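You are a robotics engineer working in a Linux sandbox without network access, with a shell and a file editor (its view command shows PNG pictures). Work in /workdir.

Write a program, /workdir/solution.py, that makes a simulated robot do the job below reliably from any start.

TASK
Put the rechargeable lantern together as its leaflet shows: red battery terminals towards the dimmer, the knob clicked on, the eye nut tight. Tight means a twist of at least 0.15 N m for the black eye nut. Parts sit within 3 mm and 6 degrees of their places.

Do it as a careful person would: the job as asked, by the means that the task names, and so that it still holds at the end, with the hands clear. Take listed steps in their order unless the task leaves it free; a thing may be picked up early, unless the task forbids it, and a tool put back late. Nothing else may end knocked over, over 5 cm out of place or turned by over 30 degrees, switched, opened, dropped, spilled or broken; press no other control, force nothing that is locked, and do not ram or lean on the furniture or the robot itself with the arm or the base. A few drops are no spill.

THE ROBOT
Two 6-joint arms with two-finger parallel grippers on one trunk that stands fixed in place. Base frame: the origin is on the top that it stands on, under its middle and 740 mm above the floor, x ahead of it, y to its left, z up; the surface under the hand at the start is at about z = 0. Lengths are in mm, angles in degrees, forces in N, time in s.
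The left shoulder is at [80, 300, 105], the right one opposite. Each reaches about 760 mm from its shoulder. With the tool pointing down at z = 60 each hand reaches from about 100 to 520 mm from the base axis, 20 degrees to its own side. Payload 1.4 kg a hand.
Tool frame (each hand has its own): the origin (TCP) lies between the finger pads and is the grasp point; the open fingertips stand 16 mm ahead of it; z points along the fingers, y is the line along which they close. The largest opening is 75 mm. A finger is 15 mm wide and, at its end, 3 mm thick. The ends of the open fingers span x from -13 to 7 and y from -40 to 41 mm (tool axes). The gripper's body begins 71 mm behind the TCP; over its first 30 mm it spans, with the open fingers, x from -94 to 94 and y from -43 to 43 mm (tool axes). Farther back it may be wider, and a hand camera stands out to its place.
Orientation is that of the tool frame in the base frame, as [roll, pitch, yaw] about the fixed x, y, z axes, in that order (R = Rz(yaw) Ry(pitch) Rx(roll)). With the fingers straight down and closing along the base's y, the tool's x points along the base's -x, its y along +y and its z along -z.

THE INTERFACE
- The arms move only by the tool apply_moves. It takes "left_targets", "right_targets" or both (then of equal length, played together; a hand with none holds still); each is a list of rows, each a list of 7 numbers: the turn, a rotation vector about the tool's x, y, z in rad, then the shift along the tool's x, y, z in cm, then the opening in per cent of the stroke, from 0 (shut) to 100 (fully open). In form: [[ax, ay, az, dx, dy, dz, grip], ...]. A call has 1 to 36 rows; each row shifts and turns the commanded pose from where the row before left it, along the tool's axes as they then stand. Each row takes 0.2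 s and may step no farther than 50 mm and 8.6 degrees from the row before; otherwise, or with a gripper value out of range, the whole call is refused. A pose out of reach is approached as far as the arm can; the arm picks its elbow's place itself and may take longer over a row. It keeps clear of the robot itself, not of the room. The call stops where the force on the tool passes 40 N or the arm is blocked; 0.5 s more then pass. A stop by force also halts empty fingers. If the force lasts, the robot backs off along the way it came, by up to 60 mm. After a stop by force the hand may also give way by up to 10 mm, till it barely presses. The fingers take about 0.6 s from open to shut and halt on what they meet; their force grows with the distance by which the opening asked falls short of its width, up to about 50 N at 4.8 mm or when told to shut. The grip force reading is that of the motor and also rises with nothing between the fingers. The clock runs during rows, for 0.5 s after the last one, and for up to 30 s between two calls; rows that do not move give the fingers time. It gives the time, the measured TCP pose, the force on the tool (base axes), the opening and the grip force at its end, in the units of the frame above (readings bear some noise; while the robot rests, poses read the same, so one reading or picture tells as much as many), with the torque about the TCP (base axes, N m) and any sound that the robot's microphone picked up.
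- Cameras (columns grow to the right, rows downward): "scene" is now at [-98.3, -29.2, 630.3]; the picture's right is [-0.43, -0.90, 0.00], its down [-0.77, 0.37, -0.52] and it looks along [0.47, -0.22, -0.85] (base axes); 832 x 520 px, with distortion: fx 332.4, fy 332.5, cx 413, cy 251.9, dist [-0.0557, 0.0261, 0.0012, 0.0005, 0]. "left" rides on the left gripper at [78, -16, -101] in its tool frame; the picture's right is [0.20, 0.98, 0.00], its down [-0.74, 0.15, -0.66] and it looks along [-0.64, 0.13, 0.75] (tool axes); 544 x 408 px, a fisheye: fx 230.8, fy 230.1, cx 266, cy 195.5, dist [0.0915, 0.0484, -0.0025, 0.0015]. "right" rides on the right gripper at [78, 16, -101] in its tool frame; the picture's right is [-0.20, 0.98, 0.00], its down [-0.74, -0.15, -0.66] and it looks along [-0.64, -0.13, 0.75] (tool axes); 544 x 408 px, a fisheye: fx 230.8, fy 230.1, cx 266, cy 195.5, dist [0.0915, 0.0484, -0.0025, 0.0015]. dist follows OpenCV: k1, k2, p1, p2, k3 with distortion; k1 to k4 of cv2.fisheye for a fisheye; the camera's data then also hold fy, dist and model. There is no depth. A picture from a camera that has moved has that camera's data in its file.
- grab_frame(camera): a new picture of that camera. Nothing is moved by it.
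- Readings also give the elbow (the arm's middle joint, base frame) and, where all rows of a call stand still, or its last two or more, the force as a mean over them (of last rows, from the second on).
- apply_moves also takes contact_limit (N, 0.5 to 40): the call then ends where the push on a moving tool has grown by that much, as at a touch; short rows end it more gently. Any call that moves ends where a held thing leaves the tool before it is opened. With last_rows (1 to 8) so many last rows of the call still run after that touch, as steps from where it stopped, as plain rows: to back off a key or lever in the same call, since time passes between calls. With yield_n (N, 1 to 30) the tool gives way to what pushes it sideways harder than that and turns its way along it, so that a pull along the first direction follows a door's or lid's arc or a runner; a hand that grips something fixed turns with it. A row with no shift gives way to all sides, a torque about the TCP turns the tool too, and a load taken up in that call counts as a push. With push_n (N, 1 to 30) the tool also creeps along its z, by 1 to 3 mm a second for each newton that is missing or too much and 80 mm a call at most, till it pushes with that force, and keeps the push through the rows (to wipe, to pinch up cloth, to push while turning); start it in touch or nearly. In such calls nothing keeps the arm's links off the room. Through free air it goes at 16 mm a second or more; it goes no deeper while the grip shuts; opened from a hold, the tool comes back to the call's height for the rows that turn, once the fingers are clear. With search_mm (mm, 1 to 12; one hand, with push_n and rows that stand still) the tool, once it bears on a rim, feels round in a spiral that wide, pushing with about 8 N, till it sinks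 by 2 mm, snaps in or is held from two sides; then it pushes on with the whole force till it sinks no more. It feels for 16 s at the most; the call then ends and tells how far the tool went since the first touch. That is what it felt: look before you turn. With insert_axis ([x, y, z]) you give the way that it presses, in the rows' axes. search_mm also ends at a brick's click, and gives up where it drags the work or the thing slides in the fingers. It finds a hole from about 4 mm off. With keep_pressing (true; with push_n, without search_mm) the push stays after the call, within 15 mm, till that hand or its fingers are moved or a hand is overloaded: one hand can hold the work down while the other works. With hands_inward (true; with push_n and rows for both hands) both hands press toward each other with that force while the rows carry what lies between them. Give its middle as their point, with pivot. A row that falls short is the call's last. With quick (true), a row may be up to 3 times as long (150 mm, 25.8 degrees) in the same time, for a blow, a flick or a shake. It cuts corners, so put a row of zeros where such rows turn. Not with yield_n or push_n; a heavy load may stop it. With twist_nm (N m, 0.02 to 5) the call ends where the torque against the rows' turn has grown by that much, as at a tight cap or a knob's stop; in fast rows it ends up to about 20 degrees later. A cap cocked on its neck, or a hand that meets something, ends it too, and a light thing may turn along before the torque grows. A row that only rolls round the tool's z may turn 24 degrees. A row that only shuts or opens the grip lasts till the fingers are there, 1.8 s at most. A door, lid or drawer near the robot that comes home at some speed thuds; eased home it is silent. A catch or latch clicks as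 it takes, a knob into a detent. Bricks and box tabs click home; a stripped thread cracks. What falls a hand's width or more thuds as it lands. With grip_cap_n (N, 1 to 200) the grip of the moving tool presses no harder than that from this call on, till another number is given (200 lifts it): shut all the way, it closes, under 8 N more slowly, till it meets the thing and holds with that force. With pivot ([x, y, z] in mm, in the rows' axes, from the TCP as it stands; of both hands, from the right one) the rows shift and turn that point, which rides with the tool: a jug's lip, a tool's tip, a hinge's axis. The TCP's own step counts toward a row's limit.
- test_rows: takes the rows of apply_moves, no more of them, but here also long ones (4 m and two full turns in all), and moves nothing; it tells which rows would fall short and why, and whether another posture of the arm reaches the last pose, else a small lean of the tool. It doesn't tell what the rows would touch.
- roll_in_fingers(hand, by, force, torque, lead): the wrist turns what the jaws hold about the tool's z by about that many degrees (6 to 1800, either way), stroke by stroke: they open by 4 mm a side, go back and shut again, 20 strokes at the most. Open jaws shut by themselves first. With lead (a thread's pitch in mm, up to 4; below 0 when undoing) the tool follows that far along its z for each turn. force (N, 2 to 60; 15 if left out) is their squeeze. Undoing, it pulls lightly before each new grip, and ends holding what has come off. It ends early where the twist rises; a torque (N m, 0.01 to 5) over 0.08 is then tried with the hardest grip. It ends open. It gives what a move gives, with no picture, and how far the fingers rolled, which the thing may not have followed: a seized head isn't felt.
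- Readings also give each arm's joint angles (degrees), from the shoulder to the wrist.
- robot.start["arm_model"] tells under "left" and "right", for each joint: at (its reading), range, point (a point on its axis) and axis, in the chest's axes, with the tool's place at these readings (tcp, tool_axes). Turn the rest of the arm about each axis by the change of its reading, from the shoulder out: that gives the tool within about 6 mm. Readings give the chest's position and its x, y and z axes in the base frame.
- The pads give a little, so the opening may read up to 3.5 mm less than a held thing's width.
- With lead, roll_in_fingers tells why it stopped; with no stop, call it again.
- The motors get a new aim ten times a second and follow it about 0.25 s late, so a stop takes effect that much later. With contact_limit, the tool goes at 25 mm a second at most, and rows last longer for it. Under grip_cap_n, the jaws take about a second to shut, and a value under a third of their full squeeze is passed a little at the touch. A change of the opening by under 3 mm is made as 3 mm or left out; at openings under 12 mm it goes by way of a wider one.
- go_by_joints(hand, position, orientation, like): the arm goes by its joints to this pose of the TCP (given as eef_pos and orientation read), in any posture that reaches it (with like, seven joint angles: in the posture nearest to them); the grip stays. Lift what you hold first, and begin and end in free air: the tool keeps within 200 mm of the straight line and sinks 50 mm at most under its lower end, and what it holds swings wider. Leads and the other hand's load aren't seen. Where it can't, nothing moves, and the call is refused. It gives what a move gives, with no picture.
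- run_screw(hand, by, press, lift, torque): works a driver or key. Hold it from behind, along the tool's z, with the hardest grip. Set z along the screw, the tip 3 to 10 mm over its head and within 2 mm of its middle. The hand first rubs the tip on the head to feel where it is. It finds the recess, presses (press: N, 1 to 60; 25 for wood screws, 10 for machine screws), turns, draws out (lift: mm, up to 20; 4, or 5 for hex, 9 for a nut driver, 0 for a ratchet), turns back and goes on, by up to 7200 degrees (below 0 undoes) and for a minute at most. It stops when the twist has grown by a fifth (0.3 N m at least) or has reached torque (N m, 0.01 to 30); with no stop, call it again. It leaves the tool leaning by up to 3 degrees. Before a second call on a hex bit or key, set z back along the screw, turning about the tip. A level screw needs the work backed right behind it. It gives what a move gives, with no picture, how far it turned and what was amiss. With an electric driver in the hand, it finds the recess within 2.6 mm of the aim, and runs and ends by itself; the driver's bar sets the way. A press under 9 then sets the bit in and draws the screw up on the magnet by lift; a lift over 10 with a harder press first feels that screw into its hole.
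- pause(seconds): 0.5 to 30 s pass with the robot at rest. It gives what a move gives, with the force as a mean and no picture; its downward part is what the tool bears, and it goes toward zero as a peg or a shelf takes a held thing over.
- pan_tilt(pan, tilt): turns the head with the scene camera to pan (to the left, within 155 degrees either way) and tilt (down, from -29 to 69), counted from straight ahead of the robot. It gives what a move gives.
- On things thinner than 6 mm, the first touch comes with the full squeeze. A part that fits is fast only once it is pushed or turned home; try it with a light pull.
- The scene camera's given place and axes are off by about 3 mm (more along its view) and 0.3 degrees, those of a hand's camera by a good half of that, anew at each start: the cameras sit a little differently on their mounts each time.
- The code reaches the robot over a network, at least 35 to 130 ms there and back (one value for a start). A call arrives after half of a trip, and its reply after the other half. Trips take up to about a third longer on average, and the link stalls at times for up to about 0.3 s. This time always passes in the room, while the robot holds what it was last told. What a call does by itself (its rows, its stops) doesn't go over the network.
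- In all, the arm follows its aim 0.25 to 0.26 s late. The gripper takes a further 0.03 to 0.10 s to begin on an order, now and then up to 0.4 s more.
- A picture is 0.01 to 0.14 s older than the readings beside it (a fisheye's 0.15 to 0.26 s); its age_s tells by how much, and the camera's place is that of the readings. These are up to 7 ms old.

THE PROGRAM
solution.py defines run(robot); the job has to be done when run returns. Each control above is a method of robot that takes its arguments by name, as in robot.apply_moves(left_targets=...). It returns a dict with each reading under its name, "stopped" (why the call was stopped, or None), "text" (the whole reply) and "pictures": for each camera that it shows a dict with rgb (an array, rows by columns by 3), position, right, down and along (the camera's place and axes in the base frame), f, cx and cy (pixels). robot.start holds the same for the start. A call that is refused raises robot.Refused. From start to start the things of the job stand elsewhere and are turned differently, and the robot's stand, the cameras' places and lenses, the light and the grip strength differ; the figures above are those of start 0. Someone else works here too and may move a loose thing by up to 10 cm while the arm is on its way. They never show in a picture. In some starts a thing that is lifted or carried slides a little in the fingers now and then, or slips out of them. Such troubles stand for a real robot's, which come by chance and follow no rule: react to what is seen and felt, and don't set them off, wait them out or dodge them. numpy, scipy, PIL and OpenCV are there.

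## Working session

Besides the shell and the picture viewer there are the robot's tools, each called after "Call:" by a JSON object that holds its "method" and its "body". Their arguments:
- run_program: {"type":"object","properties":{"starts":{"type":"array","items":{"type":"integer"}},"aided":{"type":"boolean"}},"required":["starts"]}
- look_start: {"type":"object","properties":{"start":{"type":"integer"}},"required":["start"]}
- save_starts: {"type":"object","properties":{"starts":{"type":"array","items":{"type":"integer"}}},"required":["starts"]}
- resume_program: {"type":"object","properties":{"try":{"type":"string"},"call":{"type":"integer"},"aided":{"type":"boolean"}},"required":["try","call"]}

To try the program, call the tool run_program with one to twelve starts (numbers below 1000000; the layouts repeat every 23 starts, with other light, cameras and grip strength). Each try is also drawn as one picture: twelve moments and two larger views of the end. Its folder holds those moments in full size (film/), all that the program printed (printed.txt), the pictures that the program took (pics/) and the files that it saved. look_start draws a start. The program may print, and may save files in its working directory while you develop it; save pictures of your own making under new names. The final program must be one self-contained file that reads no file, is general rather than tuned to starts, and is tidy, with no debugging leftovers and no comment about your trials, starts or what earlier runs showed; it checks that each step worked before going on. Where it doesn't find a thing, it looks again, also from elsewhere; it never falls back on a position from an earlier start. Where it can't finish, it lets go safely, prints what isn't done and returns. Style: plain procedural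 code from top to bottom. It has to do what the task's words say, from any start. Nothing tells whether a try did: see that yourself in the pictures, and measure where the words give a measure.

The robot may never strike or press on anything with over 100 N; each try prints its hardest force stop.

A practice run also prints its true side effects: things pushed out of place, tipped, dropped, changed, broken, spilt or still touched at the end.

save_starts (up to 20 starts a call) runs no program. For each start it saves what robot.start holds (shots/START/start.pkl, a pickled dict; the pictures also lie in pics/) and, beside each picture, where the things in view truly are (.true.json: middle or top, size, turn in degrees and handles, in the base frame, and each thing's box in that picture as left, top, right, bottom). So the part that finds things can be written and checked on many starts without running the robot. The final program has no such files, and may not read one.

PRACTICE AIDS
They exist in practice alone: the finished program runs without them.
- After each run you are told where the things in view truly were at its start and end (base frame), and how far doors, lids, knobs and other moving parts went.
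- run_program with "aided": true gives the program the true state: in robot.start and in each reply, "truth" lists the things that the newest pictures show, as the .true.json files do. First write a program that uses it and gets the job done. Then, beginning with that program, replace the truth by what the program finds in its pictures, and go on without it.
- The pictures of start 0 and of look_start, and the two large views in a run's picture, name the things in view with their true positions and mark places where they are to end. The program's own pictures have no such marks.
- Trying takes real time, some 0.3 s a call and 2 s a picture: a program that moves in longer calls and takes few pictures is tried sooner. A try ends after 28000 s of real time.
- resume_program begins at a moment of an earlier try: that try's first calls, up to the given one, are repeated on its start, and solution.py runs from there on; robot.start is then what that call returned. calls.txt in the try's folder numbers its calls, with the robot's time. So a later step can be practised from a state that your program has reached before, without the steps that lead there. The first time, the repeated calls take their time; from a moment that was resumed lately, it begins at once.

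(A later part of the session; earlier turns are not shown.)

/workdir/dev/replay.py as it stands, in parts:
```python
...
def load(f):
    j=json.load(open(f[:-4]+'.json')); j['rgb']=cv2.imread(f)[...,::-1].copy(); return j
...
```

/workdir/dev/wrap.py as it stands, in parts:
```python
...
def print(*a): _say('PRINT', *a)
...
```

View /tmp/m.png

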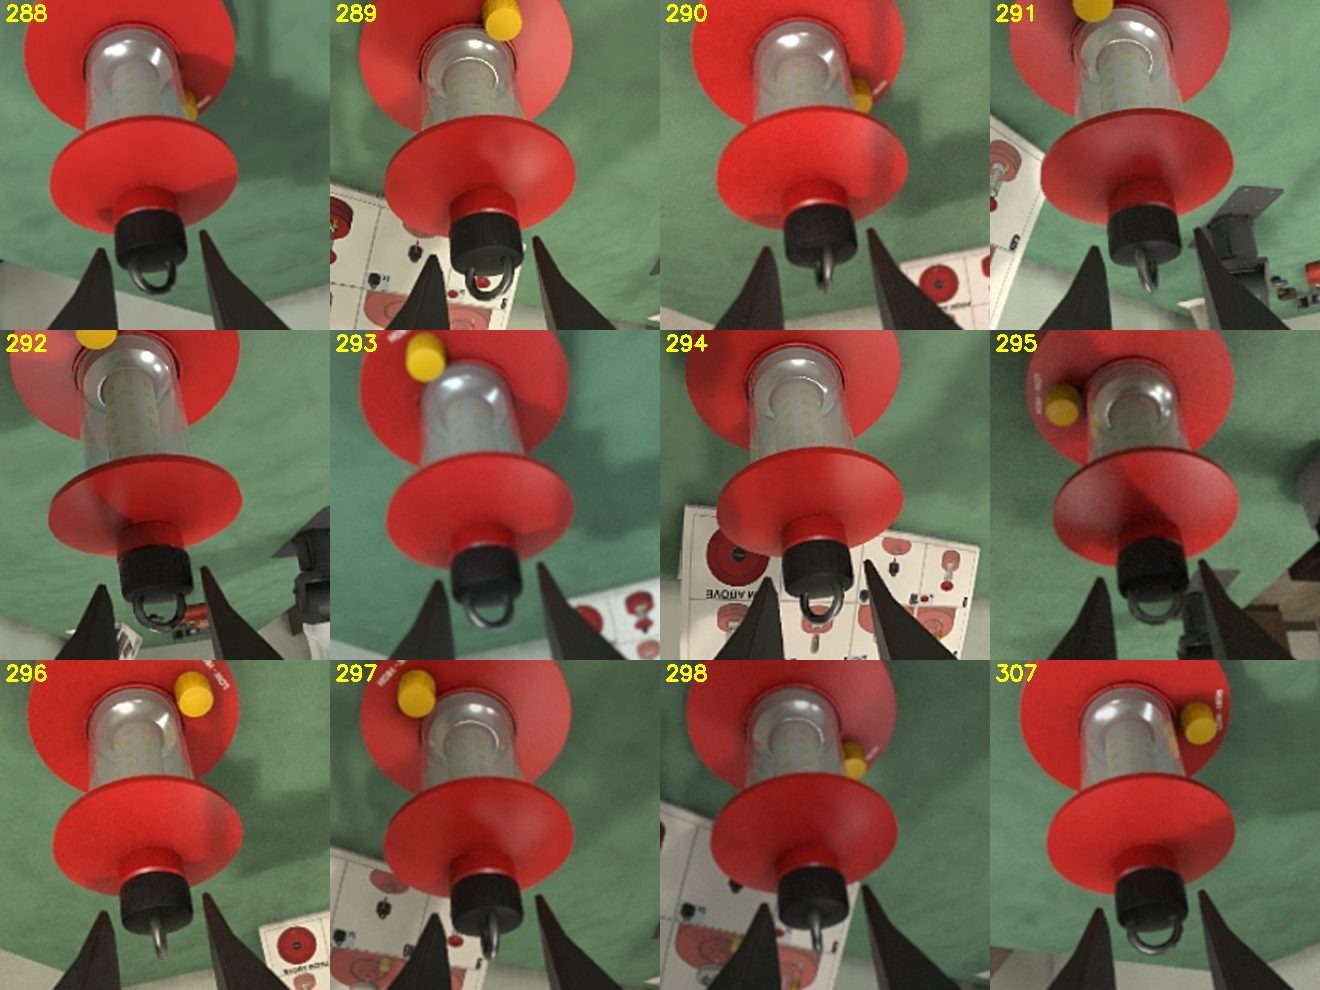

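```bash
cd /workdir/runs; python3 - <<'E'
import glob,re,cv2,numpy as np,json
n=lambda f:int(re.findall(r'\d+',f.split('/')[-1])[0])
ims=[]
for d in sorted(glob.glob('039_*')):
    best=None
    for f in [f for f in sorted(glob.glob(d+'/pics/*.png'),key=n) if 'scene' not in f]:
        if json.load(open(f[:-4]+'.json'))['position'][2]<150: continue
        im=cv2.imread(f); b,g,r=im.astype(int).transpose(2,0,1)
        red=np.uint8((r>1.7*g)&(r>1.5*b)&(r>35)); blue=np.uint8((b>1.4*g)&(b>1.5*r)&(b>40))
        cs=cv2.findContours(red,0,1)[0]
        for c in sorted(cs,key=cv2.contourArea)[-2:]:
            h=cv2.convexHull(c); m=np.zeros_like(red); cv2.fillPoly(m,[h],1)
            if m.sum()>5000 and (m*blue).sum()/m.sum()>.1:
                cx,cy=h[:,0].mean(0)
                if abs(cx-272)<80: best=(f,cx,cy)
    f,cx,cy=best
    im=cv2.resize(cv2.getRectSubPix(cv2.imread(f),(140,140),(cx,cy)),(280,280),interpolation=cv2.INTER_CUBIC); im=np.uint8((im*1.4).clip(0,255)); cv2.putText(im,d[-3:]+' '+str(n(f)),(5,20),0,.6,(0,255,255),2); ims.append(im)
cv2.imwrite('/tmp/m.png',np.vstack([np.hstack(ims[i:i+4]) for i in range(0,12,4)]))
E
for s in 292 296 298; do echo $s; grep -v -E "s (apply_moves|grab_frame|test_rows|pan_tilt)$" 039_start$s/calls.txt | head -5; done; cat 039_*/printed.txt | sort | uniq -c
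```

```text
292
535 855.1 s go_by_joints
549 878.5 s go_by_joints
296
298
     12 The lantern is together.
      3 Trying again: something is in the right hand's way.
      1 Trying again: the base does not show.
      1 Trying again: the second battery does not sit right.
```

View /tmp/m.png

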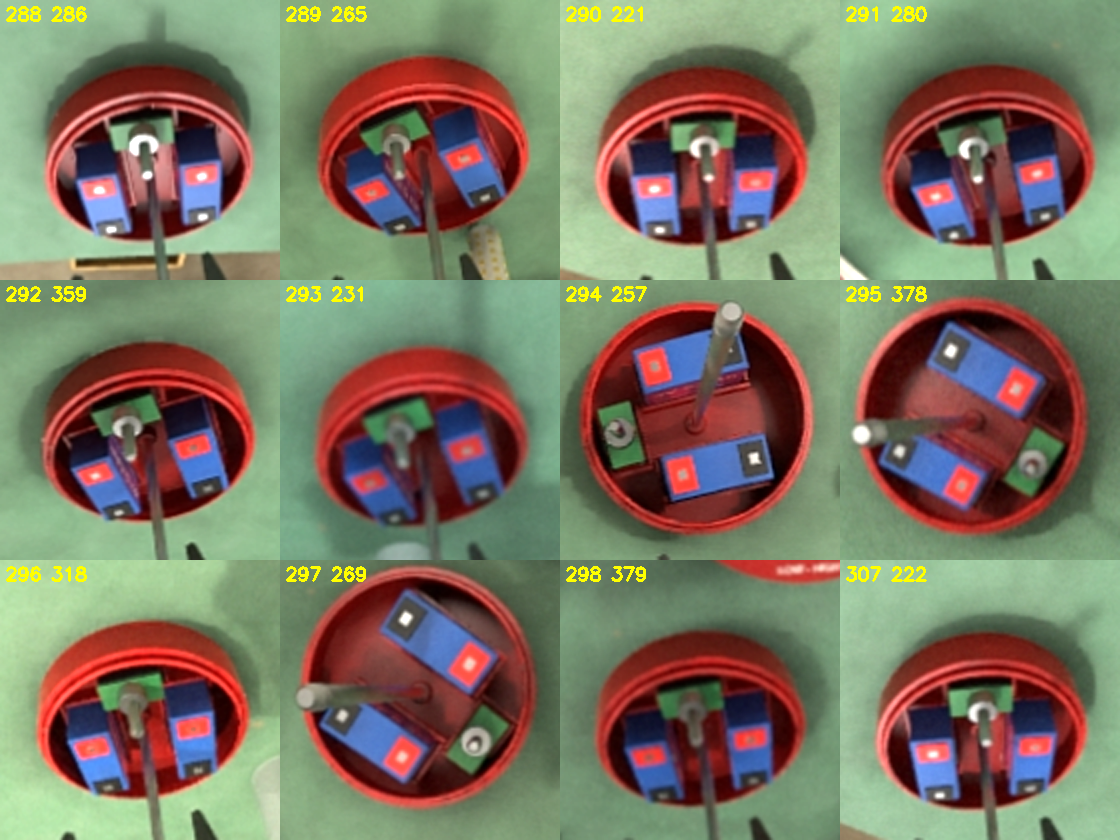

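```bash
cd /workdir/runs; python3 - <<'E'
import glob,re,cv2,numpy as np
n=lambda f:int(re.findall(r'\d+',f.split('/')[-1])[0])
ims=[]
for s,a,b,k in ((298,150,290,24),(296,40,190,24),(292,520,620,16)):
    fs=[f for f in sorted(glob.glob(f'039_start{s}/pics/*.png'),key=n) if a<=n(f)<=b and 'scene' not in f]
    print(s,len(fs))
    for i in np.linspace(0,len(fs)-1,k).round().astype(int):
        im=cv2.resize(cv2.imread(fs[i])[0:230,130:410],(170,140),interpolation=cv2.INTER_AREA); cv2.putText(im,f'{s} {n(fs[i])}',(3,135),0,.4,(0,255,255),1); ims.append(im)
cv2.imwrite('/tmp/m.png',np.vstack([np.hstack(ims[i:i+8]) for i in range(0,len(ims),8)]))
E
cmp /workdir/solution.py 039_start288/solution.py && echo same
```

```text
298 22
296 32
292 16
same
```

View /tmp/m.png

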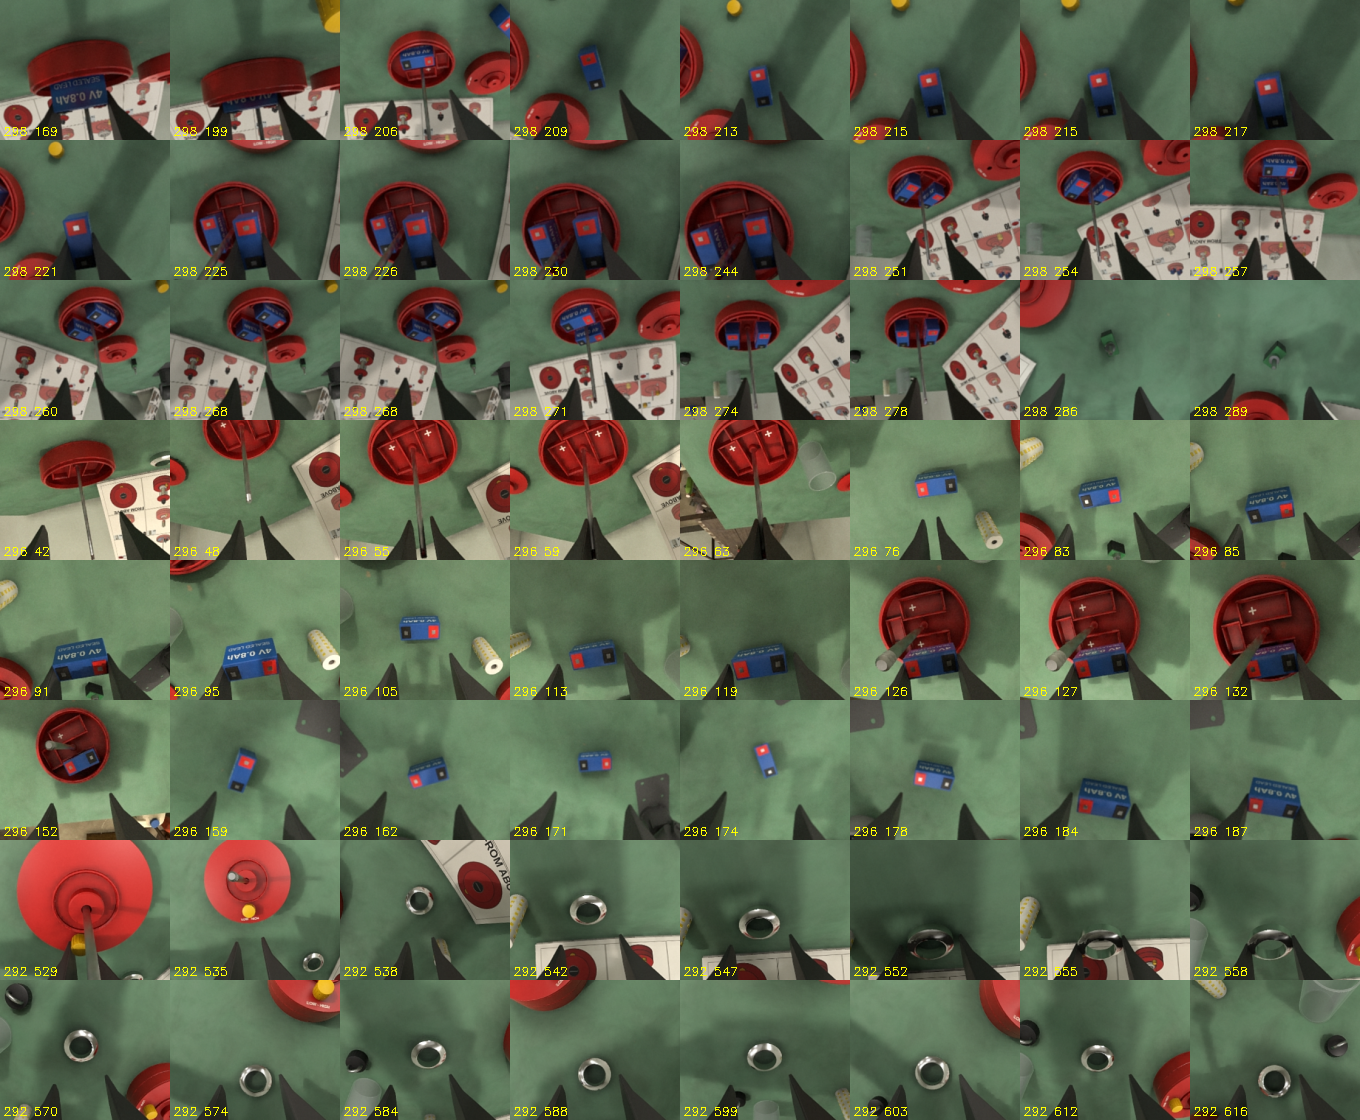

